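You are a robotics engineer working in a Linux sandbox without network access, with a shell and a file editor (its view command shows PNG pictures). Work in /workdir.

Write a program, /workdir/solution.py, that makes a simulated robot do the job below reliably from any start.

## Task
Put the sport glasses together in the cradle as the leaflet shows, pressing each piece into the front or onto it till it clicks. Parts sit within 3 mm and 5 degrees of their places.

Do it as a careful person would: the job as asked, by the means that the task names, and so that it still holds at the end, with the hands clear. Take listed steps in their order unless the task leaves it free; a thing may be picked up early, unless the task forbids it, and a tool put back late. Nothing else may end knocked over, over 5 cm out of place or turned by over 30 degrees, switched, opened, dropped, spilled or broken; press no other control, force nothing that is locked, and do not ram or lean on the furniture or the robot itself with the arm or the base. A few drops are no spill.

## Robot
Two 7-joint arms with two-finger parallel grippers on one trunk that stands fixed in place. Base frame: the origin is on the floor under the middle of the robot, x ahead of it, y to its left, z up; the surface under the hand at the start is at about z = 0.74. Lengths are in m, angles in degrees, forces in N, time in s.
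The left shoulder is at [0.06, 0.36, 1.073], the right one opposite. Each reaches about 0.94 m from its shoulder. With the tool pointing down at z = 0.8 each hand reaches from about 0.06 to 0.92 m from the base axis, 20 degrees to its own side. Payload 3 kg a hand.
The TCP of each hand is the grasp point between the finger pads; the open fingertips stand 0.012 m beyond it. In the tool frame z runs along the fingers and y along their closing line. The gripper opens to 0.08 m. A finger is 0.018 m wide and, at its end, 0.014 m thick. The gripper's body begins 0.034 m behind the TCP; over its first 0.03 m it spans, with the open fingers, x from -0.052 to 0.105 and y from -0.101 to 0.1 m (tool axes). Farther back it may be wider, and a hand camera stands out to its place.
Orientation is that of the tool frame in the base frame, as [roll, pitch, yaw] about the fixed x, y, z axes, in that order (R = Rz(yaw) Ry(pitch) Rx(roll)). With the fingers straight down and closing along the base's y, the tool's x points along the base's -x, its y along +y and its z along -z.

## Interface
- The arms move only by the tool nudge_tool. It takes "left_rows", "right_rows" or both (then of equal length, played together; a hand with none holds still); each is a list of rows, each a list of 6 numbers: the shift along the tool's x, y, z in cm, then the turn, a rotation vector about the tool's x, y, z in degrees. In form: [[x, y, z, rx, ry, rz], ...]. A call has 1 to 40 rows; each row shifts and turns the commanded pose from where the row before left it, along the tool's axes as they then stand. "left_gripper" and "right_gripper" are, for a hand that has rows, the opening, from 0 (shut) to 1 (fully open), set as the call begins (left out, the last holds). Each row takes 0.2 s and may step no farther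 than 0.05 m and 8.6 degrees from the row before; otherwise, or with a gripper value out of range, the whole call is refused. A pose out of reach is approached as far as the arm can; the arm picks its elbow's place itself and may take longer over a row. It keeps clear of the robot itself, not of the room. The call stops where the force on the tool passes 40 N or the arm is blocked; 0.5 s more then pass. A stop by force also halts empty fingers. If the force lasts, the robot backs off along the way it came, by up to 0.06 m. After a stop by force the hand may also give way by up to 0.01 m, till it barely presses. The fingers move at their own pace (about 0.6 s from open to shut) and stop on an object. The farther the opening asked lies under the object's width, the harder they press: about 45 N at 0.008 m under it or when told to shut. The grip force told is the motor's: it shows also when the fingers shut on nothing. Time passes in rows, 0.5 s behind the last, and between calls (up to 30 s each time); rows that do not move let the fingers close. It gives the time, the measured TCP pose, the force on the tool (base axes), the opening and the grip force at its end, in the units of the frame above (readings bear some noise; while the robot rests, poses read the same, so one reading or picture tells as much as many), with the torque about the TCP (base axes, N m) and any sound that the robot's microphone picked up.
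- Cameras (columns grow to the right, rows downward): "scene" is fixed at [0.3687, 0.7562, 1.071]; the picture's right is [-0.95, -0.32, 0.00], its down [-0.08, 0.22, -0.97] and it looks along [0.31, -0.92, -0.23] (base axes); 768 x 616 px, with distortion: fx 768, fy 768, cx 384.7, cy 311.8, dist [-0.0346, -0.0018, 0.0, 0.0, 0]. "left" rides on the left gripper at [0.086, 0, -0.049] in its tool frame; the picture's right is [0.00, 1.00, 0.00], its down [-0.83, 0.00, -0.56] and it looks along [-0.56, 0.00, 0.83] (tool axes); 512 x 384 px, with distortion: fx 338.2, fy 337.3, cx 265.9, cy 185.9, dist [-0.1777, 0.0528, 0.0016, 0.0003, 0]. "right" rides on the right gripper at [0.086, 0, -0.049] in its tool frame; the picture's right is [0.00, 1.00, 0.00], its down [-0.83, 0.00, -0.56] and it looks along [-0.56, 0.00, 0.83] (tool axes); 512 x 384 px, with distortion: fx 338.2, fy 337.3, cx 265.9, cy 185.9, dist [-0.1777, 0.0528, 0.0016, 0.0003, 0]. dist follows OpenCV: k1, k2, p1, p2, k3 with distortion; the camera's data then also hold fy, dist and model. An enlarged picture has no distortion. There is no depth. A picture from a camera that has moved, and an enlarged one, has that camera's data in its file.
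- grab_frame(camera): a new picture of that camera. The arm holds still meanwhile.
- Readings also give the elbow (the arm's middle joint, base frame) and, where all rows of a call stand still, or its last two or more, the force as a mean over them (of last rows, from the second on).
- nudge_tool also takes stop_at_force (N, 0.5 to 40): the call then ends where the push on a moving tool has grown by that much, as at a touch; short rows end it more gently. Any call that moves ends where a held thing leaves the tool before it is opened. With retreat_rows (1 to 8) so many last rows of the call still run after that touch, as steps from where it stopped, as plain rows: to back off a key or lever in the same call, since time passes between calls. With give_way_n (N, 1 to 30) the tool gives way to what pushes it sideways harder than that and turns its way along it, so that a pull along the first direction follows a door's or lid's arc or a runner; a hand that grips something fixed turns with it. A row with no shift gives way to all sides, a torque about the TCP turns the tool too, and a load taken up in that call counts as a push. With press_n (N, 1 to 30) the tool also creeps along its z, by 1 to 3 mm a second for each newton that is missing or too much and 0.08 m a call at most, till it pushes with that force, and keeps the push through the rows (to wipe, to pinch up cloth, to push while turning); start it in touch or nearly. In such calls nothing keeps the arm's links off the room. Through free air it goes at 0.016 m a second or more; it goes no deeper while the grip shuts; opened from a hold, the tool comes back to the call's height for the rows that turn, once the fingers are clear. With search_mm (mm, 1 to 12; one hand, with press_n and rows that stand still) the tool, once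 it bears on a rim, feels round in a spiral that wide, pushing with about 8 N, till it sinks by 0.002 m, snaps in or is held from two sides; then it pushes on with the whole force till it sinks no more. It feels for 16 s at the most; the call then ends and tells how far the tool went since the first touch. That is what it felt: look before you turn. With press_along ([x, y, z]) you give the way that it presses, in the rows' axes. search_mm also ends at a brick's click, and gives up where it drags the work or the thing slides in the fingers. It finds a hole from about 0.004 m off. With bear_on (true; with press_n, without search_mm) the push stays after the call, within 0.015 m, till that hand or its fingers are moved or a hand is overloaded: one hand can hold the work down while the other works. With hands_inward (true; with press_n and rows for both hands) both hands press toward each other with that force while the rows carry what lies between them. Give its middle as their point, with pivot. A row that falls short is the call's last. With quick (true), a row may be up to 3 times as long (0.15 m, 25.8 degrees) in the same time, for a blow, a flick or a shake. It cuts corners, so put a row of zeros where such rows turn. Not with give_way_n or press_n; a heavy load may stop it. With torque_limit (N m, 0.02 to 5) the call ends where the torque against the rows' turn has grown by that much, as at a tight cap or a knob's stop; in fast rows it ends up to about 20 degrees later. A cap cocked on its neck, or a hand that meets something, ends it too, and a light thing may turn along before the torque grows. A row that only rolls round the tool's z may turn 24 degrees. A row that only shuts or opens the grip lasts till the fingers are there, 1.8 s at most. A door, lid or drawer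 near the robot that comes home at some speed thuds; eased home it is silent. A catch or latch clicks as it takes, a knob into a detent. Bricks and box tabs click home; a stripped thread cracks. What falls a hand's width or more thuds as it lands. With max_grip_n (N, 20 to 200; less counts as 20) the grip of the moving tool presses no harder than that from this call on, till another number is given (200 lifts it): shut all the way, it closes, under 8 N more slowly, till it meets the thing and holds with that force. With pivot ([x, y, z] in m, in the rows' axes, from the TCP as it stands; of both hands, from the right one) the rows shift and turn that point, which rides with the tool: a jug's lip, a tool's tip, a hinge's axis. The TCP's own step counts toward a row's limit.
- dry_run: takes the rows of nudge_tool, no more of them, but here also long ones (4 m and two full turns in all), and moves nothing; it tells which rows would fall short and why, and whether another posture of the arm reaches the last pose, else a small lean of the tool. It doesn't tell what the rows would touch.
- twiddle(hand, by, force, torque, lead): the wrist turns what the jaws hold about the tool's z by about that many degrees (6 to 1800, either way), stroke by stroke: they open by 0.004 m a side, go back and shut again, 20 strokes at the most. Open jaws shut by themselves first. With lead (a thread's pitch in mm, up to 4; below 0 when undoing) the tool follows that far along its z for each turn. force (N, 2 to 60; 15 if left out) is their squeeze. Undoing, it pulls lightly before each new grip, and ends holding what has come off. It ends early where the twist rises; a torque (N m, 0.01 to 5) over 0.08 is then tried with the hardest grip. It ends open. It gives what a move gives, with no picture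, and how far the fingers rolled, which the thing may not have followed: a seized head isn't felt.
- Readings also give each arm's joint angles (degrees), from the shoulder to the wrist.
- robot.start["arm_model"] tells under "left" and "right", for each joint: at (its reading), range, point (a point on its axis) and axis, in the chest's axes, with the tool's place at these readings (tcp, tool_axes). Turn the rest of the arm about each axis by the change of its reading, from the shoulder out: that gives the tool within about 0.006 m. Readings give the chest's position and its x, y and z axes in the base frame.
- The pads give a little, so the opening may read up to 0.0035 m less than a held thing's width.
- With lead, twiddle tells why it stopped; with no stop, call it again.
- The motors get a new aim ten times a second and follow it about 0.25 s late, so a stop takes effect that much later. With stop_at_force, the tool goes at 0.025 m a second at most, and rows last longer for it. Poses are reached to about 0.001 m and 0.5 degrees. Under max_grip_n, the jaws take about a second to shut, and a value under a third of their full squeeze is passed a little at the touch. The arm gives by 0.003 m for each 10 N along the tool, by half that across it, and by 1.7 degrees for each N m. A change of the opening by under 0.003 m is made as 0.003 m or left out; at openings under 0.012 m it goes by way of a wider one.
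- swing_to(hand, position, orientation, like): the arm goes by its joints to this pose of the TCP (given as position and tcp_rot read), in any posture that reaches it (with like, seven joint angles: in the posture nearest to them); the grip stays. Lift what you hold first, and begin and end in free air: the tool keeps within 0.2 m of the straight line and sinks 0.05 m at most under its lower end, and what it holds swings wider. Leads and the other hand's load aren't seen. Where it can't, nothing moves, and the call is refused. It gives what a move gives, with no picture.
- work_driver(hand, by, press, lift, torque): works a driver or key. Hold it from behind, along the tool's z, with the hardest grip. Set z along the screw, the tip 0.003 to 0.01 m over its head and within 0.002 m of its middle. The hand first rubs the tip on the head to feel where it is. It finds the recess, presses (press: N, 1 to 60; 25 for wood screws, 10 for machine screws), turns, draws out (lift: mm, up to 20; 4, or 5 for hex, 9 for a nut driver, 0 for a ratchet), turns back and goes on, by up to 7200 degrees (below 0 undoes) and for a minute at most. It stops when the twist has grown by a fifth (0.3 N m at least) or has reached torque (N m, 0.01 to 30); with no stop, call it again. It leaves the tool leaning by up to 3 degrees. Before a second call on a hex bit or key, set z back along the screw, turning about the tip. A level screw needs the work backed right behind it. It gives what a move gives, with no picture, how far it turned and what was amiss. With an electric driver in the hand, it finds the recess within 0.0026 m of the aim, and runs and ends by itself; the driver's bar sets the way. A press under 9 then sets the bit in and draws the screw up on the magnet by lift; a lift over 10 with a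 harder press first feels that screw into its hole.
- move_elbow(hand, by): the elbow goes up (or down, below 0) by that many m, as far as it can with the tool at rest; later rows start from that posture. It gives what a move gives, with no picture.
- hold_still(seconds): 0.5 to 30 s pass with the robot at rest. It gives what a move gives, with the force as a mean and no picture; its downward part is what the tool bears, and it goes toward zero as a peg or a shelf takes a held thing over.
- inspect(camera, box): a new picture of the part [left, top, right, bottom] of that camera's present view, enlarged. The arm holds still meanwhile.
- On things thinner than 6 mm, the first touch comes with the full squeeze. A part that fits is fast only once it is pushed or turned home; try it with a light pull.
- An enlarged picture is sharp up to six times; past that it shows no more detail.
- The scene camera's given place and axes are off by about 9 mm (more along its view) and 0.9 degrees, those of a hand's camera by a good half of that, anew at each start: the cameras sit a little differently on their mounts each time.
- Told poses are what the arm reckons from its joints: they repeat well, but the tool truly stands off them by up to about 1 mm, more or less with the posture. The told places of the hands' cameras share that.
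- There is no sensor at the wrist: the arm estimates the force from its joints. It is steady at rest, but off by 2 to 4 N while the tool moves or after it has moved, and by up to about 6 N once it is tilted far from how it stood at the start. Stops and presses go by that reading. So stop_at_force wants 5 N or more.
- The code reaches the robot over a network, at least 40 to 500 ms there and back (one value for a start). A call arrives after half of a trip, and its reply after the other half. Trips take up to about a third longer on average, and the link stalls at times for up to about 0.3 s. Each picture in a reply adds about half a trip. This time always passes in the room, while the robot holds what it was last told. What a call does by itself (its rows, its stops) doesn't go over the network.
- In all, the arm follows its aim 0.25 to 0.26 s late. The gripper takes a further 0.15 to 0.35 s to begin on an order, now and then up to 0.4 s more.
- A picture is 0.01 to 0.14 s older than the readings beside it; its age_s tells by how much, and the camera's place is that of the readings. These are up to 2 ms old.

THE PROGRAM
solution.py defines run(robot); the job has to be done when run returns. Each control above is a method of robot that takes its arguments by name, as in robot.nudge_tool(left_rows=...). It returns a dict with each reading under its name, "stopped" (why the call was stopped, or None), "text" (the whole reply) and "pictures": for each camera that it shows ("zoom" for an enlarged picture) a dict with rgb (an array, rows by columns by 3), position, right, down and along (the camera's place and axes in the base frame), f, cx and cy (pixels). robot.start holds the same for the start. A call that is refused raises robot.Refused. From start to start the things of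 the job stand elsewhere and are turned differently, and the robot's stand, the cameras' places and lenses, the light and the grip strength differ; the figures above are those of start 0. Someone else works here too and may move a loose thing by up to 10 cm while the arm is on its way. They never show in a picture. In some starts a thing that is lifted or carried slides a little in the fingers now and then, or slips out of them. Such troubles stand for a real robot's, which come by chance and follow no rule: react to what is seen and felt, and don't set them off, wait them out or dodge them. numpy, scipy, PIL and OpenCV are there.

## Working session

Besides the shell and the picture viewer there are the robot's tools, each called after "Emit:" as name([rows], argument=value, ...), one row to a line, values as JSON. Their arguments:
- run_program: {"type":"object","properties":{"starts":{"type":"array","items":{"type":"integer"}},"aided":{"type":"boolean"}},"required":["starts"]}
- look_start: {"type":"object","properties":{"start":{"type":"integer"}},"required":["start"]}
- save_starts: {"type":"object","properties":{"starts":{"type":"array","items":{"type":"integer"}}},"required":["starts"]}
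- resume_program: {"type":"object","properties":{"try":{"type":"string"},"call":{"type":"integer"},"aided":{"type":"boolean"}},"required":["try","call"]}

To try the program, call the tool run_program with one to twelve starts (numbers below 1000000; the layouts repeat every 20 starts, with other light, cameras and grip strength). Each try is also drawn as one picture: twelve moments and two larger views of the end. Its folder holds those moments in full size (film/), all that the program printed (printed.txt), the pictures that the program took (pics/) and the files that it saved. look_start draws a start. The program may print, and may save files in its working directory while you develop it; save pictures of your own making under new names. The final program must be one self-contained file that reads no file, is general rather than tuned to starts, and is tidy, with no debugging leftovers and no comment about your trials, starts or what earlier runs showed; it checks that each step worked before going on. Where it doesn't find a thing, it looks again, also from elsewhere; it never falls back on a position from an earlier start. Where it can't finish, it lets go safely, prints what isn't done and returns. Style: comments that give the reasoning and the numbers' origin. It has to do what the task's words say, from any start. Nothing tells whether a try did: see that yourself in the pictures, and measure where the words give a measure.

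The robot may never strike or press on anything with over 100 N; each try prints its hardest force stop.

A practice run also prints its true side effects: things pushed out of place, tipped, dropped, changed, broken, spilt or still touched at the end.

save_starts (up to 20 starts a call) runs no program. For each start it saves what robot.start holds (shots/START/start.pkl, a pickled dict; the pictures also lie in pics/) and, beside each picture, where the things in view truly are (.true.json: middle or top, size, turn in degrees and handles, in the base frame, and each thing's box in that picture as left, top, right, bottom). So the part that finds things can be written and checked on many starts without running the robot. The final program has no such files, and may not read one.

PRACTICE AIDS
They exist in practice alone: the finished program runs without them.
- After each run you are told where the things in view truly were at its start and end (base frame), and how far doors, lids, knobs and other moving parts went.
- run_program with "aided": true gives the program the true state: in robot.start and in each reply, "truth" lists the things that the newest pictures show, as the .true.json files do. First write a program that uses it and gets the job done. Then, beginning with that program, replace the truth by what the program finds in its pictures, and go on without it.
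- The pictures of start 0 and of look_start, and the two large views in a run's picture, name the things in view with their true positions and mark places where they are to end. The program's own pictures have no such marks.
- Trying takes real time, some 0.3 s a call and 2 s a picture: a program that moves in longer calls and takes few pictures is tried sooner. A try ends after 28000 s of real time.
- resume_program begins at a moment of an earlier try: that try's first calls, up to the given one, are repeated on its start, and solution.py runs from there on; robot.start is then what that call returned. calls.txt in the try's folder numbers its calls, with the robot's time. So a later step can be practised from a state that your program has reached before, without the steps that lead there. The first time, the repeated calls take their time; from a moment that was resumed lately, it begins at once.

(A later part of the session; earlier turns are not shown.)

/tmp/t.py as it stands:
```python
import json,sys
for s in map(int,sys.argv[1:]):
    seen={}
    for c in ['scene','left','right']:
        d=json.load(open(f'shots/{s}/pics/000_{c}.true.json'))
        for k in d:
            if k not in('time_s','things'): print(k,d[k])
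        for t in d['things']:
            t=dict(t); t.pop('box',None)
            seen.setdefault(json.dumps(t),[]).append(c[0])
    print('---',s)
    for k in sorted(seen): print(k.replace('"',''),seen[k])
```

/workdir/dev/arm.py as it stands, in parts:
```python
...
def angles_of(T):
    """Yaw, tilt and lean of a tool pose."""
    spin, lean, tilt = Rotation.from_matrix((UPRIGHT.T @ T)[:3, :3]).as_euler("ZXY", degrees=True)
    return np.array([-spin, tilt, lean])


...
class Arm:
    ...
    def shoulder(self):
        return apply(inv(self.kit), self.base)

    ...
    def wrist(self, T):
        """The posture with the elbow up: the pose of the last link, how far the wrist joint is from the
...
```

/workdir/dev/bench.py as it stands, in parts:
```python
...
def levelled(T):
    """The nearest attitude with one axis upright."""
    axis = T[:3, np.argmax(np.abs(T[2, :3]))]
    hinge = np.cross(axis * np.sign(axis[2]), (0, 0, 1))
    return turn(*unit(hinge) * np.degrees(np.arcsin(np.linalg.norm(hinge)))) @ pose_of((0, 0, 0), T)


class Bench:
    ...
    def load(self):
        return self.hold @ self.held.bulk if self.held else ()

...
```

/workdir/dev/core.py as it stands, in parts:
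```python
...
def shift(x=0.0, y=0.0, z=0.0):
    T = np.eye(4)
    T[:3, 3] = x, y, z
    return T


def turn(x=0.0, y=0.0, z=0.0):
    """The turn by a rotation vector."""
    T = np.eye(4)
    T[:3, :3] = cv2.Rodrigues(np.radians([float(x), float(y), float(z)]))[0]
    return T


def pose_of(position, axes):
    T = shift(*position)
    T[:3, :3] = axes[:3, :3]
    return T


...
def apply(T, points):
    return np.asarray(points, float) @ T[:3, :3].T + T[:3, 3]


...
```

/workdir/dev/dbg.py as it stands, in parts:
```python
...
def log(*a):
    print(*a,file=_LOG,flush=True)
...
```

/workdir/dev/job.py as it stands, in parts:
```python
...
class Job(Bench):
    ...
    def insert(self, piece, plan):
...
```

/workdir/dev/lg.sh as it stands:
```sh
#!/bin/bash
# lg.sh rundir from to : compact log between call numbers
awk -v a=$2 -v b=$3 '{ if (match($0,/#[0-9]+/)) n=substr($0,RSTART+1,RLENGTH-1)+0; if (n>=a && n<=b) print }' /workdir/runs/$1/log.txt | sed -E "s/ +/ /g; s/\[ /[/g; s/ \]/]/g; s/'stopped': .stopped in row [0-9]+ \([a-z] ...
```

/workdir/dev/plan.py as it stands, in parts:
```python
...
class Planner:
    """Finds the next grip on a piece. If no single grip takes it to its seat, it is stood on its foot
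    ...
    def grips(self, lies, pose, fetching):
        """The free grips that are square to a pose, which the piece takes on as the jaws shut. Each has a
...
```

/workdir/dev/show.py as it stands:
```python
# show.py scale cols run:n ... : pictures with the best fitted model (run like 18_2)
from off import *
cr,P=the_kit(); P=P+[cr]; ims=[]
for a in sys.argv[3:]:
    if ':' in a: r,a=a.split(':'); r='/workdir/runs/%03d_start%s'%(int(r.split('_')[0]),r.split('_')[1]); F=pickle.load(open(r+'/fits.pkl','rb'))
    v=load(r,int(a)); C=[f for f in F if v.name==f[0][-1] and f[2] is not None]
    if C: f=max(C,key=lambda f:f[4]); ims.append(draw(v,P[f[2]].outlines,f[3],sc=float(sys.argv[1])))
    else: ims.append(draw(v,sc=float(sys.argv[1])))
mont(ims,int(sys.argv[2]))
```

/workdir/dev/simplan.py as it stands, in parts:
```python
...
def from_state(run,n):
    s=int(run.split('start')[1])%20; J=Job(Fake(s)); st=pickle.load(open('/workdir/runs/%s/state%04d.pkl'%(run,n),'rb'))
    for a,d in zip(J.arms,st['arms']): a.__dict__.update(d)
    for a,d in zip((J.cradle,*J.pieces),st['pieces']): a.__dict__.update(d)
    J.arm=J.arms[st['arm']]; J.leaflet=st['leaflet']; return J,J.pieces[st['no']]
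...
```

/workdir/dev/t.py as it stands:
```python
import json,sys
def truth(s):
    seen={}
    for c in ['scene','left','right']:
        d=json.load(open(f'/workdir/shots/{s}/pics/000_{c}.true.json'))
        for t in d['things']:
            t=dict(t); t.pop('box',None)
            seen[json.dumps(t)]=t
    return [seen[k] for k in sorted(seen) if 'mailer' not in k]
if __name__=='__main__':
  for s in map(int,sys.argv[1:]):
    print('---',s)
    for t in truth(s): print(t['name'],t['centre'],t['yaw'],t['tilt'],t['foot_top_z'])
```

View /workdir/v/m.png

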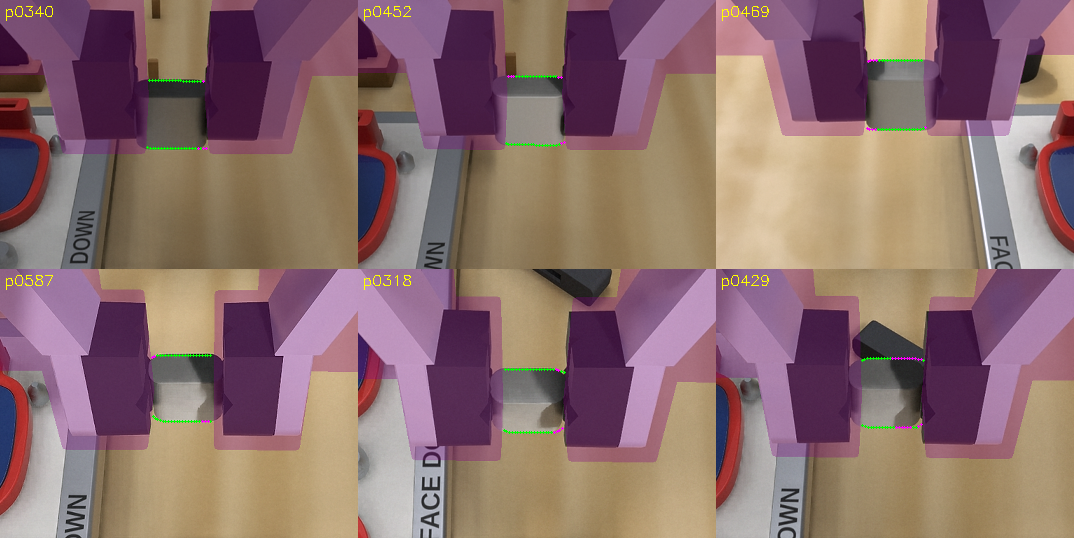

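```bash
cd /workdir/dev; ./lg.sh 019_start2 163 372 200 | grep "PLAN\|touch\|SEAT\|< check\|snap\|jaws 1" | cut -c1-150 | head -70;  ./lg.sh 019_start2 601 762 200 | grep "PLAN\|^<" | cut -c1-150
```

```text
< check True [0.66 2.16 14 0 0 -0.37] TRUE-est [-0.4 0.5 -0.9] tilt 0 yaw -1
PLAN #163 lens l [-241 -16 27 -90 15 0.] -> [-50 0 33 -90 15 0.] G [-13.4 0 11.6] w 41.0 53.0 True dry 1 0.6s
< check True [-226.89 -14.48 15 0 0 -0.27] TRUE-est [-0.3 0.1 0.2] tilt 0 yaw -1
 #173 l touch 6 to [-240.78 -14.91 26.51 -90.27 14.82 -0.27] err [0.2 0 0.4] F [-0.9 0.5 3.2] w 53.6 0.1 f5.0 
 #175 l jaws 1 to [-240.78 -14.91 26.51 -90.27 14.82 -0.27] err [0.1 -0.1 0.4] F [-1.1 0.1 3.] w 39.5 16.3 
< check_hold None [-226.89 -14.48 15 0 0 -0.27] TRUE-est [-0.4 0.3 -1.3] tilt 2 yaw 0
< check True [-0.47 2.77 14 0 0 -0.43] TRUE-est [0.7 -0.1 -0.9] tilt 0 yaw -1
SEAT [-57.04 0.77 26.46 -90.35 11.4 -0.5]
 #188 l touch 20 to [-57.13 -0.39 15.72 -90.52 11.39 -0.94] err [0.2 2.1 21.4] F [0.8 -1.3 5.] w 39.2 14.9 f8.0 {STOP}
< check_hold None [-226.89 -14.48 15 0 0 -0.27] TRUE-est [0 -0.4 -1.3] tilt 2 yaw 0
< check True [-0.22 2.83 14 0 0 -1.05] TRUE-est [0.5 -0.2 -0.9] tilt 0 yaw -1
SEAT [-56.8 1.6 26.39 -91.04 11.41 -0.22]
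 #201 l touch 20 to [-57.36 0.28 14.74 -90.95 11.28 -0.56] err [0.9 1.4 22.7] F [-0.6 -0.4 4.7] w 39.2 15.1 f8.0 {STOP}
 #208 l touch 39 to [-246.37 -13.71 14.73 -90.3 11.44 -0.22] err [1.2 0.5 12.] F [-1.5 -1 1.7] w 39.2 14.6 f5.0 {STOP}
 #210 l jaws 1 to [-246.45 -13.77 26.72 -90.3 11.44 -0.22] err [1.4 0.7 0.] F [-0.7 -1.6 2.9] w 46.2 0.1 
PLAN #224 lens l [-241 -13 28 -89 15 0.] -> [-51 1 33 -91 15 0.] G [-13.4 0 11.6] w 41.0 53.0 True dry 1 1.0s
< check True [-227.34 -14.01 16.68 0 0 0.44] TRUE-est [1.1 -0.3 -1.5] tilt 0 yaw 0
 #234 l touch 5 to [-240.67 -14.61 28.67 -89.76 15.22 0.05] err [-0.1 0.4 -0.6] F [-0.2 0.2 1.3] w 53.2 0.1 f5.0 
 #236 l jaws 1 to [-240.67 -14.61 28.67 -89.76 15.22 0.05] err [-0.2 0.4 -0.5] F [-0.4 0.3 1.3] w 39.5 15.8 
< check_hold None [-227.34 -14.01 16.68 0 0 0.44] TRUE-est [-0.4 0.3 -1.1] tilt 2 yaw -1
< check True [0.24 3.09 14 0 0 -0.8] TRUE-est [1 -0.3 -0.9] tilt 0 yaw -1
SEAT [-57.94 1.52 27.28 -90.93 11.22 -0.36]
 #249 l touch 19 to [-57.91 0.38 16.75 -90.66 11.3 -0.56] err [0.1 2.2 21.2] F [-0.2 0.3 4.8] w 38.8 14.9 f8.0 {STOP}
< check_hold None [-227.34 -14.01 16.68 0 0 0.44] TRUE-est [-0.6 0.1 -1.1] tilt 2 yaw -1
< check True [0.19 3.23 14 0 0 -0.83] TRUE-est [1.1 -0.5 -0.9] tilt 0 yaw -1
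SEAT [-57.99 1.94 27.19 -91.12 11.18 -0.01]
 #262 l touch 20 to [-58.02 1.06 16.09 -90.88 11.26 -0.18] err [0.7 0.7 21.9] F [0 0 4.6] w 38.8 15.0 f8.0 {STOP}
 #269 l touch 40 to [-248.54 -13.48 16.82 -89.85 11.18 -0.01] err [-1 0.4 11.1] F [0.7 -0.6 2.7] w 38.8 15.2 f5.0 {STOP}
 #271 l jaws 1 to [-248.44 -13.42 27.94 -89.85 11.18 -0.01] err [-1.4 0.1 0.1] F [-0.2 -0.2 3.3] w 45.1 0.1 
PLAN #285 lens l [-244 -12 28 -88 15 0.] -> [-50 1 33 -91 15 0.] G [-13.4 0 11.6] w 41.0 53.0 True dry 1 1.1s
< check True [-230.22 -13.76 16.59 0 0 1.25] TRUE-est [0.9 0.1 -1.4] tilt 0 yaw 1
 #295 l touch 6 to [-243.55 -14.21 27.62 -88.78 15.01 0.02] err [0.3 0.6 0.] F [0.4 -1.2 1.7] w 52.8 0.1 f5.0 
 #297 l jaws 1 to [-243.55 -14.21 27.62 -88.78 15.01 0.02] err [0.1 0.3 0.1] F [0.2 -2.3 1.1] w 39.5 16.8 
< check_hold None [-230.22 -13.76 16.59 0 0 1.25] TRUE-est [1.4 0.3 -1.4] tilt 0 yaw -1
< check True [0.03 3.09 14 0 0 -0.86] TRUE-est [1.2 -0.3 -0.9] tilt 0 yaw -1
SEAT [-50.46 1.56 27.33 -90.56 14.91 -0.54]
 #310 l touch 14 to [-50.33 1.39 21.53 -90.54 14.9 -0.5] err [0.2 0.3 12.] F [0.5 -1 1.9] w 39.5 17.0 f8.0 {STOP}
 #312 l jaws 1 to [-50.02 1.64 33.5 -90.54 14.9 -0.5] err [-0.1 0.1 0.] F [0.7 -0.8 1.4] w 45.5 0.0 
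 #321 l touch 42 to [-37.82 0.59 5.04 -29.91 -0.24 0.15] err [1.2 0.9 25.9] F [1.8 -1.1 2.2] w 0.0 16.8 f27.0 {STOP, 'heard': 'snap'}
PLAN #322 lens l [-128 -16 26 -90 -5 0.] -> [52 -1 32 -91 -5 0.] G [14.6 0 10.7] w 41.0 53.0 True dry 1 1.0s
< check True [-143.93 -16.14 15 0 0 -0.43] TRUE-est [1.2 1 -0.2] tilt 0 yaw -1
 #332 l touch 5 to [-129.28 -16.19 25.99 -90.23 -5.05 0.03] err [-0.4 -0.2 -0.2] F [1 0.8 1.7] w 52.5 0.0 f5.0 
 #334 l jaws 1 to [-129.28 -16.19 25.99 -90.23 -5.05 0.03] err [0.6 0.2 -0.2] F [-0.3 -0.2 2.5] w 39.9 16.5 
< check_hold None [-143.93 -16.14 15 0 0 -0.43] TRUE-est [2 0.7 -1.5] tilt 0 yaw -2
< check True [-0.45 2.32 14 0 0 -0.89] TRUE-est [0.6 1.3 -0.9] tilt 0 yaw -2
SEAT [51.95 -0.53 25.63 -91.8 -5.68 0.47]
 #347 l touch 15 to [51.93 -1.16 19.38 -91.79 -5.65 0.45] err [0.1 1 12.7] F [2.2 -1.9 5.4] w 39.2 14.7 f8.0 {STOP}
< check_hold None [-143.93 -16.14 15 0 0 -0.43] TRUE-est [1.8 0.6 -1.4] tilt 8 yaw -3
< check True [-1.05 2.55 14 0 0 -0.78] TRUE-est [1.2 1.1 -0.9] tilt 0 yaw -1
SEAT [54.19 -0.06 27.48 -91.2 -13.46 -0.11]
 #360 l touch 14 to [53.79 -0.26 22.1 -91.43 -13.46 -0.15] err [0.1 0.2 11.2] F [1.3 -0.8 0.5] w 39.2 14.6 f8.0 {STOP}
 #362 l jaws 1 to [53.63 -0.07 33.31 -91.43 -13.46 -0.15] err [0.3 0 0.] F [0.7 -1 -0.3] w 45.1 0.1 
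 #371 l touch 43 to [36.15 -0.55 4.78 -30.07 -0.32 -0.09] err [0.7 0.5 25.9] F [0 -0.5 4.] w 0.0 20.9 f27.0 {STOP, 'heard': 'snap'}
PLAN #372 nose pad l [-184 8 13 -23 5 0.] -> [-80 -155 13 -45 5 -0.] G [9.6 0 -0.7] w 15.0 27.0 False dry 2 6.0s
< insert None [11.27 -0.57 23.35 0.07 0.16 0.02] 
< handle None [11.27 -0.57 23.35 0.07 0.16 0.02] 
PLAN #601 brow pad r [151 -174 15 95 50 0.] -> [-73 -148 15 135 -27 0.] G [0 -11.1 7.] w 44.0 56.0 False dry 1 2.0s
< check True [156.95 -173.15 3.93 -66.77 -73.06 73.06] TRUE-est [-0.9 -1.1 -0.6] tilt 90 yaw 275
< pick True [156.95 -173.15 3.93 -66.77 -73.06 73.06] 
< put_down None [-80 -155 6.14 -6.34 -15.3 134.29] 
< measure True [-79.72 -152.82 4.6 0 0 -44.65] TRUE-est [1.5 -0.1 -0.] tilt 0 yaw -45
PLAN #761 brow pad r [-80 -153 14 45 0 0.] -> [-35 27 31 90 0 0.] G [0 0 9.] w 8.0 20.0 True dry 1 2.0s
```

```bash
cd /workdir/dev; for r in "173 204" "234 266" "295 311" "332 361"; do ./lg.sh 019_start2 $r 300 | grep "^ #" | sed -E 's/^ #([0-9]+) . ([a-z_]+).* w ([0-9.]+) ([0-9.]+).*/\1\2:\3/' | tr '\n' ' '; echo; done;  ./lg.sh 019_start2 612 762 200 | grep -v "pic p\|NOREACH\|dry" | cut -c1-120 | head -30; grep -c . ../runs/019_start2/calls.txt; sed -n '620,630p' ../runs/019_start2/calls.txt | cut -c1-100; ./lg.sh 019_start2 612 762 250 | grep "NOREACH\|dry" | sed -n '1,8p;100,106p'
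```

```text
173touch:53.6 174jaws:39.5 175jaws:39.5 176move:39.5 177move:39.2 179move:39.2 182move:39.2 184move:39.2 185move:39.2 186move:39.2 187move:39.2 188touch:39.2 189recover:39.2 190recover:39.2 192move:39.2 195move:39.2 197move:39.2 198move:39.2 199move:39.2 200move:39.2 201touch:39.2 202recover:39.2 203recover:39.2 
234touch:53.2 235jaws:39.5 236jaws:39.5 237move:39.5 238move:39.5 240move:38.8 243move:38.8 245move:38.8 246move:38.8 247move:38.8 248move:38.8 249touch:38.8 250recover:38.8 251recover:38.8 253move:38.8 256move:38.8 258move:38.8 259move:38.8 260move:38.8 261move:38.8 262touch:38.8 263recover:38.8 264recover:38.8 266move:38.8 
295touch:52.8 296jaws:39.5 297jaws:39.5 298move:39.5 299move:39.5 301move:39.5 304move:39.5 306move:39.5 307move:39.5 308move:39.5 309move:39.5 310touch:39.5 311jaws:45.5 
332touch:52.5 333jaws:39.9 334jaws:39.9 335move:39.9 336move:39.9 338move:39.9 341move:39.2 343move:39.2 344move:39.2 345move:39.2 346move:39.2 347touch:39.2 348recover:39.2 349recover:39.2 351move:39.2 354move:39.2 356move:39.2 357move:39.2 358move:39.2 359move:39.2 360touch:39.2 361jaws:45.1 
 #612 r move 4 to [150.24 -173.22 18.53 95.11 50.05 0.02] err [-0.1 -0.2 -0.2] F [-0.5 -2.1 1.4] w 56.0 0.1 
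 #613 r touch 11 to [150.05 -173.61 10.23 95.14 50.02 0.01] err [-0.4 0.3 3.3] F [-0.1 -2.4 2.3] w 56.0 0.1 f5.0 {STOP}
 #614 r move 1 to [150.12 -173.47 13.9 95.14 50.02 0.01] err [-0.5 0.2 -0.4] F [-0.1 -2.5 2.] w 56.0 0.1 
 #615 r jaws 4 to [149.64 -173.29 13.5 95.13 49.89 -0.05] err [0 -0.1 0.1] F [0 -2.4 1.9] w 41.6 27.2 {'max_grip_n': 200
 #616 r jaws 1 to [149.64 -173.29 13.5 95.13 49.89 -0.05] err [0 -0.1 0.1] F [-0.1 -2.3 1.8] w 41.6 27.0 
 #617 r move 3 to [149.64 -173.29 33.5 95.13 49.89 -0.05] err [-0.3 -0.3 0.3] F [0 -1.5 0.] w 41.6 26.7 
 #618 r move 2 to [149.48 -173.46 58.65 95.18 49.89 -0.05] err [1.1 0.1 0.3] F [-0.7 -1.8 -0.6] w 41.6 26.7 
< pick True [156.95 -173.15 3.93 -66.77 -73.06 73.06] 
> put_down brow pad #618
 #620 r move 15 to [-73.5 -148.5 60.75 135 -27 0.] err [0.4 0.1 -1.1] F [0.1 0.1 -0.7] w 41.6 27.3 
 #621 r move 3 to [-73.5 -148.5 47.75 135 -27 0.] err [-0.3 0.6 -0.8] F [-1.7 -1.1 0.3] w 41.6 26.7 
 #622 r move 3 to [-73.27 -149 37.39 135.2 -27.09 0.15] err [-0.3 0.4 -0.5] F [-1.4 -0.3 0.4] w 41.6 26.7 
 #623 r touch 39 to [-73.36 -148.79 6.22 135.22 -27.01 0.15] err [1.3 1.2 8.4] F [-1.5 -1.3 1.5] w 41.6 26.7 f5.0 {STOP}
 #624 r jaws 4 to [-73.35 -148.83 14.63 135.22 -27.01 0.15] err [0.3 1.1 -0.1] F [-1.9 -1.3 1.] w 47.9 0.1 
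 #625 r jaws 1 to [-73.35 -148.83 14.63 135.22 -27.01 0.15] err [0.3 1.1 0.] F [-1.9 -1.3 1.] w 47.9 0.1 
 #626 r move 3 to [-73.35 -148.83 39.63 135.22 -27.01 0.15] err [0.9 0.9 -0.4] F [-1.7 0.2 -0.9] w 47.9 0.1 
 #627 r move 1 to [-72.42 -147.91 59.24 135.31 -26.58 0.08] err [0 -0.4 0.1] F [-0.5 -0.7 -0.6] w 47.9 0.1 
< put_down None [-80 -155 6.14 -6.34 -15.3 134.29] 
> measure brow pad #627
 #654 r move 5 to [-52.83 -139.85 88.07 120 -18 0.] err [0.4 0.3 -0.5] F [-1.7 -1.2 1.] w 47.9 0.1 
 #754 r move 18 to [400 -250 450 0 0 0.] err [0.6 0 -0.2] F [-1.7 -2 0.] w 47.9 0.1 
 #756 l move 14 to [-82.74 -146.65 82.29 -30 0 0.] err [0.4 1 -0.9] F [0.8 -0.1 1.3] w 21.7 0.0 
 #760 l move 15 to [-92.28 -140.35 80.37 -120 -18 0.] err [-0.5 0.3 0.2] F [1.3 -0.5 1.] w 21.7 0.0 
< measure True [-79.72 -152.82 4.6 0 0 -44.65] TRUE-est [1.5 -0.1 -0.] tilt 0 yaw -45
> pick brow pad #762
1202
620 915.4 s nudge_tool
621 916.7 s nudge_tool
622 918.0 s nudge_tool
623 925.0 s nudge_tool
624 926.9 s nudge_tool
625 927.7 s nudge_tool
626 929.0 s nudge_tool
627 929.9 s nudge_tool
628 930.2 s dry_run
629 930.4 s dry_run
630 930.5 s dry_run
 dry #628 {'stopped': None, 'right hand would fall short': 'row 3, 4 (row 3: joint 1 at its end (1 is at the shoulder); short by 0.01 m and 22.0 degrees; another posture of the arm reaches the last pose)'}
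 NOREACH r [[-77, -158, 94, 60, 0]] twist [-37]
 dry #629 {'stopped': None, 'right hand would fall short': 'row 3, 4 (row 3: joint 1, 2 at its end (1 is at the shoulder); short by 0.007 m and 22.0 degrees; another posture of the arm reaches the last pose)'}
 NOREACH r [[-77, -158, 94, 60, 0]] twist [-37]
 dry #630 {'stopped': None, 'right hand would fall short': 'row 3, 4 (row 3: joint 1 at its end (1 is at the shoulder); short by 0.003 m and 22.0 degrees; another posture of the arm reaches the last pose)'}
 NOREACH r [[-77, -158, 110, 60, 0]] twist [-37]
 dry #631 {'stopped': None, 'right hand would fall short': 'row 3, 4 (row 3: joint 1 at its end (1 is at the shoulder); short by 0.003 m and 22.0 degrees; another posture of the arm reaches the last pose)'}
 NOREACH r [[-77, -158, 170, 60, 0]] twist [-37]
 NOREACH r [[-96, -182, 230, -30, -18]] twist [-130]
 dry #682 {'stopped': None, 'right hand would fall short': 'row 4, 5, 6 (row 4: joint 1 at its end (1 is at the shoulder); short by 0.006 m and 12.0 degrees; another posture of the arm reaches the last pose)'}
 NOREACH r [[-96, -182, 300, -30, -18]] twist [-130]
 dry #683 {'stopped': None, 'right hand would fall short': 'row 4, 5, 6 (row 4: joint 1 at its end (1 is at the shoulder); short by 0.008 m and 14.0 degrees; another posture of the arm reaches the last pose)'}
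 NOREACH r [[-96, -182, 110, -30, -18]] twist [-130]
 dry #684 {'stopped': None, 'right hand would fall short': 'row 4, 5, 6 (row 4: joint 1, 2 at its end (1 is at the shoulder); short by 0.006 m and 14.0 degrees; another posture of the arm reaches the last pose)'}
 NOREACH r [[-96, -182, 88, -30, -18]] twist [-130]
```

```bash
cd /workdir/dev; cat > widths.py <<'E'
# widths.py runs.. : changes of the width while something is carried
import sys,re
for run in sys.argv[1:]:
    on=False
    for l in open('/workdir/runs/%s/log.txt'%run):
        if l.startswith('> pick'): name=l[7:].strip(); W=[]
        m=re.match(r'\s+#(\d+) t=\S+ \w (\w+) .* w ([\d.]+) ([\d.]+)',l)
        if not m: continue
        if 'max_grip_n' in l: on=True; W=[]; continue
        if on:
            w=float(m.group(3))
            if m.group(2)=='jaws' and W and W[-1][1]!='jaws':
                on=False
                ch=[(b[0],b[1],a[2],b[2]) for a,b in zip(W,W[1:]) if abs(a[2]-b[2])>0.15]
                if ch: print(run,name,*['%s %s %.1f>%.1f;'%c for c in ch][:5])
            W.append((m.group(1),m.group(2),w))
E
python3 widths.py 019_start{2,9,13,1,0} 018_start{2,9,13,1,18}
```

```text
019_start2 lens #164 177 move 39.5>39.2;
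019_start2 lens #225 240 move 39.5>38.8;
019_start2 lens #323 341 move 39.9>39.2;
019_start2 nose pad #451 465 move 14.0>14.3; 466 move 14.3>14.0; 473 move 14.0>14.3; 474 move 14.3>14.7;
019_start2 nose pad #497 513 move 14.3>14.0;
019_start2 nose pad #571 591 move 14.0>14.3; 592 move 14.3>14.7;
019_start2 brow pad #770 783 move 7.3>7.0; 792 touch 7.0>7.3;
019_start2 ear grip #1045 1073 move 11.2>11.5;
019_start2 ear grip #1091 1103 move 11.2>11.5; 1105 move 11.5>11.2;
019_start2 ear grip #1125 1150 move 11.2>11.5;
019_start9 nose pad #286 312 touch 13.8>14.5;
019_start9 nose pad #389 410 move 14.0>14.5;
019_start9 brow pad #470 493 move 7.0>7.3;
019_start9 brow pad #510 529 touch 9.7>9.5;
019_start9 brow pad #582 602 move 7.0>7.3; 603 move 7.3>7.5;
019_start9 temple #712 722 move 2.7>3.2;
019_start9 ear grip #811 839 move 11.0>11.5;
019_start9 ear grip #920 948 move 11.0>11.5;
019_start13 nose pad #324 344 move 13.9>14.2; 345 move 14.2>14.5;
019_start13 nose pad #434 456 move 13.9>14.2; 457 move 14.2>14.5;
019_start13 brow pad #550 570 move 7.0>7.2; 571 move 7.2>7.5;
019_start13 brow pad #660 681 move 7.0>7.2;
019_start13 temple #863 873 move 2.6>3.2;
019_start1 nose pad #302 326 touch 13.8>14.4;
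019_start1 nose pad #413 433 move 13.9>14.1; 434 move 14.1>14.5;
019_start1 brow pad #459 471 move 41.5>42.8; 473 move 42.8>41.5;
019_start1 brow pad #534 555 move 7.0>7.2;
019_start1 brow pad #601 622 move 7.0>7.2;
019_start1 side shield #667 680 move 3.2>3.0;
018_start2 nose pad #305 326 move 14.0>14.3; 327 move 14.3>14.7;
018_start2 nose pad #411 429 move 14.0>14.3; 430 move 14.3>14.7;
018_start2 brow pad #600 615 move 7.3>7.0; 625 feel_in 7.0>7.3;
018_start9 nose pad #296 320 touch 13.8>14.5;
018_start13 nose pad #353 377 touch 13.9>14.5; 379 touch 14.5>14.8;
018_start13 nose pad #457 478 move 13.9>14.5;
018_start13 brow pad #562 584 touch 7.0>7.2;
018_start13 brow pad #666 685 move 7.0>7.2;
018_start1 nose pad #304 326 touch 13.9>14.5;
018_start1 nose pad #410 429 move 13.9>14.4;
018_start1 brow pad #516 535 move 7.0>7.2;
018_start1 brow pad #581 600 move 7.0>7.2;
018_start18 nose pad #399 423 touch 14.0>14.4;
018_start18 nose pad #503 524 move 14.0>14.4;
018_start18 brow pad #609 631 touch 7.0>7.4;
018_start18 brow pad #674 693 move 7.0>7.4;
018_start18 side shield #703 714 move 3.1>2.3;
018_start18 ear grip #823 867 feel_in 11.3>11.7;
018_start18 ear grip #916 940 move 11.3>11.7;
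```

```bash
cd /workdir; awk '$1>=600 && $1<=770' runs/019_start2/joints.txt | awk 'NR%3==1'; python3 - <<'E'
import pickle,numpy as np,glob
s=pickle.load(open('shots/2/start.pkl','rb')); print(s['arm_model']['right']['range'])
for r in sorted(glob.glob('runs/01[89]*')):
    J=np.loadtxt(r+'/joints.txt'); print(r,np.abs(J[:,2:9]).max(0),J[:,7].min())
E
grep -c NOREACH runs/01[89]*/log.txt
```

```text
600 1 -118.4 -59.7 140.8 79.0 18.7 60.1 -71.0 647.0 50.0 -22 9.0 -1.0 60.0 -90.0 20.0 -0.0
606 -1 59.5 -58.2 -35.0 136.3 -29.2 95.9 42.5 407.0 57.0 -54 400.0 -249.0 450.0 0.0 0.0 -0.0
610 -1 163.6 -84.3 -103.8 105.1 -88.8 125.2 -1.1 539.0 55.0 13 150.0 -175.0 39.0 95.0 50.0 -0.0
613 -1 163.5 -89.6 -103.6 103.8 -93.9 126.7 -1.3 546.0 55.0 13 150.0 -173.0 14.0 95.0 50.0 0.0
616 -1 163.5 -89.6 -103.6 103.8 -93.9 126.7 -1.3 546.0 55.0 13 150.0 -173.0 14.0 95.0 50.0 -0.0
620 -1 162.3 -87.7 -103.9 94.3 -64.4 61.1 -61.1 590.0 42.0 38 -73.0 -148.0 60.0 135.0 -27.0 -0.0
623 -1 163.7 -90.2 -107.4 92.2 -66.1 58.2 -63.2 597.0 40.0 39 -72.0 -148.0 15.0 135.0 -27.0 0.0
626 -1 163.0 -88.4 -105.8 93.5 -65.1 59.6 -62.3 593.0 41.0 39 -72.0 -148.0 39.0 135.0 -27.0 0.0
754 -1 69.4 -64.6 -38.4 135.4 -34.8 101.2 49.4 407.0 57.0 -54 401.0 -250.0 450.0 0.0 0.0 -0.0
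764 1 -134.9 39.1 136.8 124.9 -25.3 85.8 4.7 467.0 56.0 26 -401.0 -250.0 450.0 0.0 -0.0 0.0
768 -1 61.8 43.6 -18.2 97.2 19.0 42.4 -4.5 587.0 37.0 -52 -80.0 -153.0 59.0 45.0 0.0 -0.0
[[-164.0, 164.0], [-99.0, 99.0], [-164.0, 164.0], [6.0, 174.0], [-164.0, 164.0], [-33.0, 179.0], [-209.0, 119.0]]
runs/018_start1 [133.7  82.4 149.5 141.8  93.3 102.5 196.6] 10.5
runs/018_start13 [158.7  84.1 159.1 157.3 104.3 106.9 181.6] 6.6
runs/018_start18 [152.1  85.7 155.9 158.2 113.1 112.  183. ] 4.7
runs/018_start2 [163.7  90.4 158.7 142.   93.2 127.  162.6] 10.8
runs/018_start9 [146.3  73.  157.9 155.7  68.3 105.2 181.8] 1.4
runs/019_start0 [ 48.   66.1  52.8 141.7  51.8  90.  150.1] 11.3
runs/019_start1 [136.3  82.5 148.8 141.7  93.2 102.4 197.3] 10.8
runs/019_start13 [117.3  68.  150.8 157.7 110.2  94.7 193.1] 6.2
runs/019_start2 [163.9  90.2 159.1 142.   99.9 127.2 162.6] 10.6
runs/019_start9 [160.   85.8 158.4 154.4  88.4 107.2 163.8] 3.9
runs/018_start1/log.txt:0
runs/018_start13/log.txt:2
runs/018_start18/log.txt:0
runs/018_start2/log.txt:120
runs/018_start9/log.txt:48
runs/019_start0/log.txt:0
runs/019_start1/log.txt:0
runs/019_start13/log.txt:0
runs/019_start2/log.txt:120
runs/019_start9/log.txt:0
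```

```bash
cd /workdir/dev; cat simplan.py; ls ../runs/019_start0/state*; grep "^< measure\|fit set_up" ../runs/019_start0/log.txt | cut -c1-170; ./lg.sh 019_start0 225 240 250 | tail -22
```

```text
from off import *
import time
from t import truth
def kitpose(s):
    T={}
    for t in truth(s%20): T.setdefault(t['name'],[]).append(t)
    f=np.array(T['frame front'][0]['centre'][:2])*1000; d=np.array(T['left sport temple'][0]['centre'][:2])*1000-f
    return shift(*f,749)@turn(z=heading(d)+np.degrees(np.arctan2(6.5,395)))@shift(172.5,-99.5)
LEAF={13:shift(0,209,TABLE)@turn(z=6.3)}
class Fake:
    Refused=KeyError
    def __init__(s,n): s.start=pickle.load(open(f'/workdir/shots/{n}/start.pkl','rb'))
    def dry_run(s,**k): return {}
def make(s,flip=0):
    J=Job(Fake(s)); K=kitpose(s); J.leaflet=LEAF.get(s%20,shift(0,200,TABLE))
    for a in J.arms: a.kit=K; a.aim=J.parking(a)
    for t in truth(s):
        for p in J.pieces:
            if p.name==t['name'] and p.lies is None:
                c=apply(inv(K),np.array(t['centre'])*1000); yaw=t['yaw']-heading(K[:3,0])+180*flip
                F=turn(x=t['tilt']) if t['tilt'] in(0,180) else turn(x=90) if p.name[0]=='b' else turn(y=90)
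                p.lies=pose_of(c,turn(z=yaw)@F); p.sure=True; break
    return J
def from_state(run,n):
    s=int(run.split('start')[1])%20; J=Job(Fake(s)); st=pickle.load(open('/workdir/runs/%s/state%04d.pkl'%(run,n),'rb'))
    for a,d in zip(J.arms,st['arms']): a.__dict__.update(d)
    for a,d in zip((J.cradle,*J.pieces),st['pieces']): a.__dict__.update(d)
    J.arm=J.arms[st['arm']]; J.leaflet=st['leaflet']; return J,J.pieces[st['no']]
if __name__=='__main__':
  V=sys.argv[1][0]=='v'; ONLY=sys.argv[1][1:]
  for s in map(int,sys.argv[2:]):
    J=make(s); o='%d'%s; t0=time.time()
    for p in J.pieces:
        o+=' '+p.name[0]+':'
        if p is J.pieces[9]:
            for e in J.pieces[-2:]:
                if e.lies is not None and min(np.linalg.norm((e.lies-q.home())[:2,3]) for q in J.pieces[-2:])<140:
                    pl,_=plan_step(J,e,False); e.lies=resting(e,pl.goal[:2,3],levelled(pl.goal)); o+='(e)'
        if p.lies is None: o+='?'; p.lies=p.home(); p.fast=True; continue
        for k in range(5 if not ONLY or p.name[0] in ONLY else 0):
            t=time.time()
            try: pl,fin=plan_step(J,p)
            except Trouble as e: o+='!!%s'%p.lies[:3,3].round(); break
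            J.arm=pl.arm; o+=pl.arm.side[0].upper()
            if V: print(p.name[:5],pl.arm.side[0],tool6(p.lies@pl.grip).round(),'->',tool6(pl.goal@pl.grip).round(),'G',pl.grip[:3,3].round(1),'w',pl.width,pl.opening,fin,'%.1fs'%(time.time()-t))
            p.lies=resting(p,pl.goal[:2,3],levelled(pl.goal))
            if fin: break
        p.lies=p.home(); p.fast=p is not J.pieces[0]
    print(o,'%.0fs'%(time.time()-t0),flush=True)
../runs/019_start0/state0122.pkl
../runs/019_start0/state0155.pkl
../runs/019_start0/state0161.pkl
../runs/019_start0/state0196.pkl
../runs/019_start0/state0233.pkl
../runs/019_start0/state0234.pkl
../runs/019_start0/state0235.pkl
../runs/019_start0/state0236.pkl
../runs/019_start0/state0237.pkl
../runs/019_start0/state0238.pkl
../runs/019_start0/state0239.pkl
../runs/019_start0/state0240.pkl
../runs/019_start0/state0241.pkl
../runs/019_start0/state0242.pkl
../runs/019_start0/state0243.pkl
../runs/019_start0/state0244.pkl
../runs/019_start0/state0245.pkl
../runs/019_start0/state0246.pkl
../runs/019_start0/state0247.pkl
../runs/019_start0/state0248.pkl
   fit set_up ['p0048'] [  0. 190.  -9.   0.   0.   0.] by [ 0.   -6.24  0.    0.    0.   -1.01] share 0.96
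   fit set_up ['p0048'] [  0. 230.  -9.   0.   0.   0.] by [ 0.   26.17  0.    0.    0.   -2.18] share 0.13
< measure True [-10.56 156.42  -5.52 -89.29  53.73  89.29] TRUE-est [ 1.2 -0.   0.2] tilt 90 yaw 60
< measure True [-52.14 113.1    3.49 -66.32  71.13  66.32] TRUE-est [1.5 0.3 0.1] tilt 90 yaw 100
< measure True [-183.64  -99.23    4.06   89.51  -10.98  -10.98] TRUE-est [ 0.1 -0.5 -0.5] tilt 90 yaw -14
< measure True [ 62.57 -93.55   4.04 -86.67 -28.58  28.58] TRUE-est [-0.6 -0.5 -0.2] tilt 90 yaw 217
< measure True [ 166.34  -22.76    4.17 -105.73   35.83  105.73] TRUE-est [-1.4 -0.5 -0.3] tilt 90 yaw 0
< measure True [ 272.65 -135.01    1.85 -118.86  -33.87  -73.63] TRUE-est [-0.9 -0.9  0.2] tilt 110 yaw 0
> recover #233
 #234 l recover 3 to [36.9 -0.35 73.95 -29.91 -0.1 0.05] err [0.1 0.1 0.] F [-0.1 1.1 -0.8] w 0.0 33.8 
< recover None 
> recover #234
 #235 l recover 3 to [36.9 -0.35 73.95 -29.91 -0.1 0.05] err [0.1 0.1 0.] F [-0.1 1 -0.6] w 0.0 33.6 
< recover None 
> recover #235
 #236 l recover 3 to [36.9 -0.35 73.95 -29.91 -0.1 0.05] err [0.1 0.1 0.] F [-0.1 1 -0.6] w 0.0 34.1 
< recover None 
> recover #236
 #237 l recover 3 to [36.9 -0.35 73.95 -29.91 -0.1 0.05] err [0.1 0.1 0.] F [-0.2 1.2 -0.7] w 0.0 34.0 
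< recover None 
> recover #237
 #238 l recover 3 to [36.9 -0.35 73.95 -29.91 -0.1 0.05] err [0.1 0.1 0.] F [-0.4 1.2 -0.5] w 0.0 34.0 
< recover None 
> recover #238
 #239 l recover 3 to [36.9 -0.35 73.95 -29.91 -0.1 0.05] err [0.1 0.1 0.] F [-0.3 1.2 -0.5] w 0.0 33.9 
< recover None 
> recover #239
 #240 l recover 3 to [36.9 -0.35 73.95 -29.91 -0.1 0.05] err [0.1 0.1 0.] F [-0.2 1.2 -0.6] w 0.0 34.1 
< recover None 
> recover #240
```

```bash
cd /workdir/dev; cat > /tmp/q.py <<'E'
import sys; sys.path.insert(0,'/workdir/dev')
from simplan import *
J,p=from_state('019_start0',233); P=Planner(J,p); lies=p.lies; level=levelled(lies)
print(lies.round(2), [a.shoulder() for a in J.arms])
for yaw in [None]+list(range(-56,57,8)):
    pose=lies if yaw is None else pose_of(apply(lies,p.middle),turn(z=yaw)@level)@shift(*-p.middle)
    o=[]
    for g in P.grips(lies,pose,True):
        T=pose@g.pose@shift(*g.offsets[np.argmin(g.costs)])
        o.append((*angles_of(T)[:2].round().astype(int).tolist(),int(g.opening),int(min(a.wrist(T)[1] for a in J.arms))))
    print(yaw,o[:14])
E
OMP_NUM_THREADS=1 python3 /tmp/q.py; grep -B12 -m1 "^< measure" ../runs/019_start0/log.txt | grep pic;  OMP_NUM_THREADS=1 python3 show.py 0.7 3 19_0:48 52 55
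```

```text
[[  0.    -0.88  -0.47 -10.56]
 [ -0.    -0.47   0.88 156.42]
 [ -1.     0.    -0.    -5.52]
 [  0.     0.     0.     1.  ]] [array([-261.92, -656.16,  323.77]), array([ 450.84, -592.47,  325.1 ])]
None []
-56 []
-48 []
-40 []
-32 [(-4, -20, 27, 713), (-4, -15, 27, 726), (-4, -10, 27, 739), (-4, -5, 27, 755)]
-24 [(4, -20, 27, 716), (4, -15, 27, 727), (4, -10, 27, 740), (4, -5, 27, 755)]
-16 []
-8 []
0 []
8 []
16 []
24 []
32 []
40 []
48 []
56 [(-6, -15, 23, 726), (-6, -10, 23, 740), (-6, -5, 23, 755)]
   pic p0048 right set_up
   pic p0052 right look
   pic p0058 left look
   pic p0062 left lookTraceback (most recent call last):
  File "/workdir/dev/show.py", line 6, in <module>
    v=load(r,int(a)); C=[f for f in F if v.name==f[0][-1] and f[2] is not None]
  File "/workdir/dev/off.py", line 14, in load
    b=rundir(run)+'/p%04d'%n; d=pickle.load(open(b+'.pkl','rb'))
                                            ~~~~^^^^^^^^^^^^^^^
FileNotFoundError: [Errno 2] No such file or directory: '/workdir/runs/019_start0/p0055.pkl'
```

```bash
cd /workdir/dev; cat sub.py off.py | head -70
```

```text
def sub(f,a,b):
    f='/workdir/dev/'+f; s=open(f).read(); assert s.count(a)==1,(f,s.count(a),a); open(f,'w').write(s.replace(a,b))
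def between(f,a,b,new):
    f='/workdir/dev/'+f; s=open(f).read(); i=s.index(a); j=s.index(b,i+1) if b else len(s); open(f,'w').write(s[:i]+new+s[j:])
import sys,glob,pickle,os
from scipy.optimize import least_squares
def _load(mods):
    for m in mods:
        f='/workdir/dev/%s.py'%m
        if os.path.exists(f): exec(compile(open(f).read(),f,'exec'),globals())
_load(open('/workdir/dev/mods').read().split())
np.set_printoptions(precision=2,suppress=True,linewidth=200)
def six(T): return np.r_[T[:3,3],rotvec(T)].round(2)
def tool6(T): return np.r_[T[:3,3],angles_of(T)].round(2)
def rundir(r): return glob.glob('/workdir/runs/%03d_*'%r)[0] if isinstance(r,int) else r
_W={}
def load(run,n,wb=True):
    b=rundir(run)+'/p%04d'%n; d=pickle.load(open(b+'.pkl','rb'))
    rgb=cv2.imread(b+'.png')[:,:,::-1]
    v=View(dict(rgb=rgb,f=d['f'][0],fy=d['f'][1],cx=d['c'][0],cy=d['c'][1],dist=d['dist']),d['tool'],d['mount'])
    if 'white' not in d and wb and pics(rundir(run),'calibrate'):
        if run not in _W: _W[run]=whites(rundir(run))
        w=np.median(_W[run][d['side']],0); v.rgb=(v.rgb/w*w.mean()).astype(np.float32)
    v.hidden=np.unpackbits(d['hidden']).reshape(rgb.shape[:2]); v.d=d; v.name='p%04d'%n
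    return v
def draw(v,outlines=(),T=None,sc=1.5,edges=True,col=(0,255,0)):
    im=np.clip(v.rgb,0,255); im[v.hidden>0]=im[v.hidden>0]*0.7+[40,0,40]
    im=cv2.resize(im.astype(np.uint8),None,fx=sc,fy=sc,interpolation=cv2.INTER_CUBIC)
    for o in outlines:
        p,n,f,ok=o.edges(v,T,3); q=v.project(apply(T,p))
        for a,b,k in zip(q,f,ok):
            good=k and np.linalg.norm(a-b)<1.5
            cv2.circle(im,tuple(int(round(x)) for x in (a+.5)*sc-.5),1,col if good else (255,0,255),-1)
    im=np.ascontiguousarray(im[::-1,::-1]); cv2.putText(im,v.name,(4,16),0,0.5,(255,255,0),1)
    return im
def mont(ims,cols=3,out='m'):
    h=max(i.shape[0] for i in ims);w=max(i.shape[1] for i in ims)
    W=np.zeros((h*((len(ims)+cols-1)//cols),w*min(cols,len(ims)),3),np.uint8)
    for k,i in enumerate(ims): W[k//cols*h:k//cols*h+i.shape[0],k%cols*w:k%cols*w+i.shape[1]]=i
    cv2.imwrite('/workdir/v/%s.png'%out,W[:,:,::-1])
def plane(v,T,x0,x1,y0,y1,res,grid=5,gain=1):
    """view redrawn on the xy plane of T with a mm grid"""
    x=np.arange(x0,x1,1/res);y=np.arange(y1,y0,-1/res)
    P=apply(T,np.stack([*np.meshgrid(x,y),np.zeros((len(y),len(x)))],-1))
    im=np.clip(sample(v.rgb,v.project(P))*gain,0,255).astype(np.uint8).copy()
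    for g in np.arange(np.ceil(x0/grid)*grid,x1,grid):
        c=int(round((g-x0)*res)); im[::4,min(c,len(x)-1)]=(0,255,255); cv2.putText(im,'%g'%g,(c+1,10),0,0.35,(255,255,255),1)
    for g in np.arange(np.floor(y1/grid)*grid,y0,-grid):
        c=int(round((y1-g)*res)); im[min(c,len(y)-1),::4]=(0,255,255); cv2.putText(im,'%g'%g,(1,c-1),0,0.35,(255,255,255),1)
    return im
def shape_fit(groups,make,p0,sp,reach=(12,8,5,3,3),pose_sp=(3,3,.01,.01,.01,2),view_sp=0.1):
    """groups: [(views,T)], make(p)->outlines. fits shape params p + pose per group (+small per-view shift)"""
    p0=np.array(p0,float); sp=np.ones(len(p0))*sp; n=len(p0); nv=sum(len(g[0]) for g in groups)
    S=np.r_[sp,np.concatenate([g[2] if len(g)>2 else pose_sp for g in groups]),np.ones(3*nv)*view_sp]; x=np.zeros(len(S))
    def un(x):
        y=x*S; out=[];k=n+6*len(groups)
        for i,g in enumerate(groups):
            for v in g[0]: out.append((v,shift(*y[k:k+3])@g[1]@small(y[n+6*i:n+6*i+6]))); k+=3
        return p0+y[:n],out
    def sd(poly,q):
        a=poly;b=np.roll(poly,-1,0);d=b-a;L=np.linalg.norm(d,axis=1);m=L>1e-4;a,d,L=a[m],d[m],L[m]
        nn=np.c_[d[:,1],-d[:,0]]/L[:,None]; nn*=np.sign(((a-poly.mean(0))*nn).sum(1))[:,None]
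        return ((q[:,None]-a)*nn).sum(-1).max(1)
    for r in reach:
        p,VT=un(x); O=make(p); obs=[]
        for v,T in VT:
            obs.append([(lambda e:e[2][e[3]])(o.edges(v,T,r)) for o in O])
        def res(x):
            p,VT=un(x); O=make(p); R=[]
            for (v,T),ob in zip(VT,obs):
```

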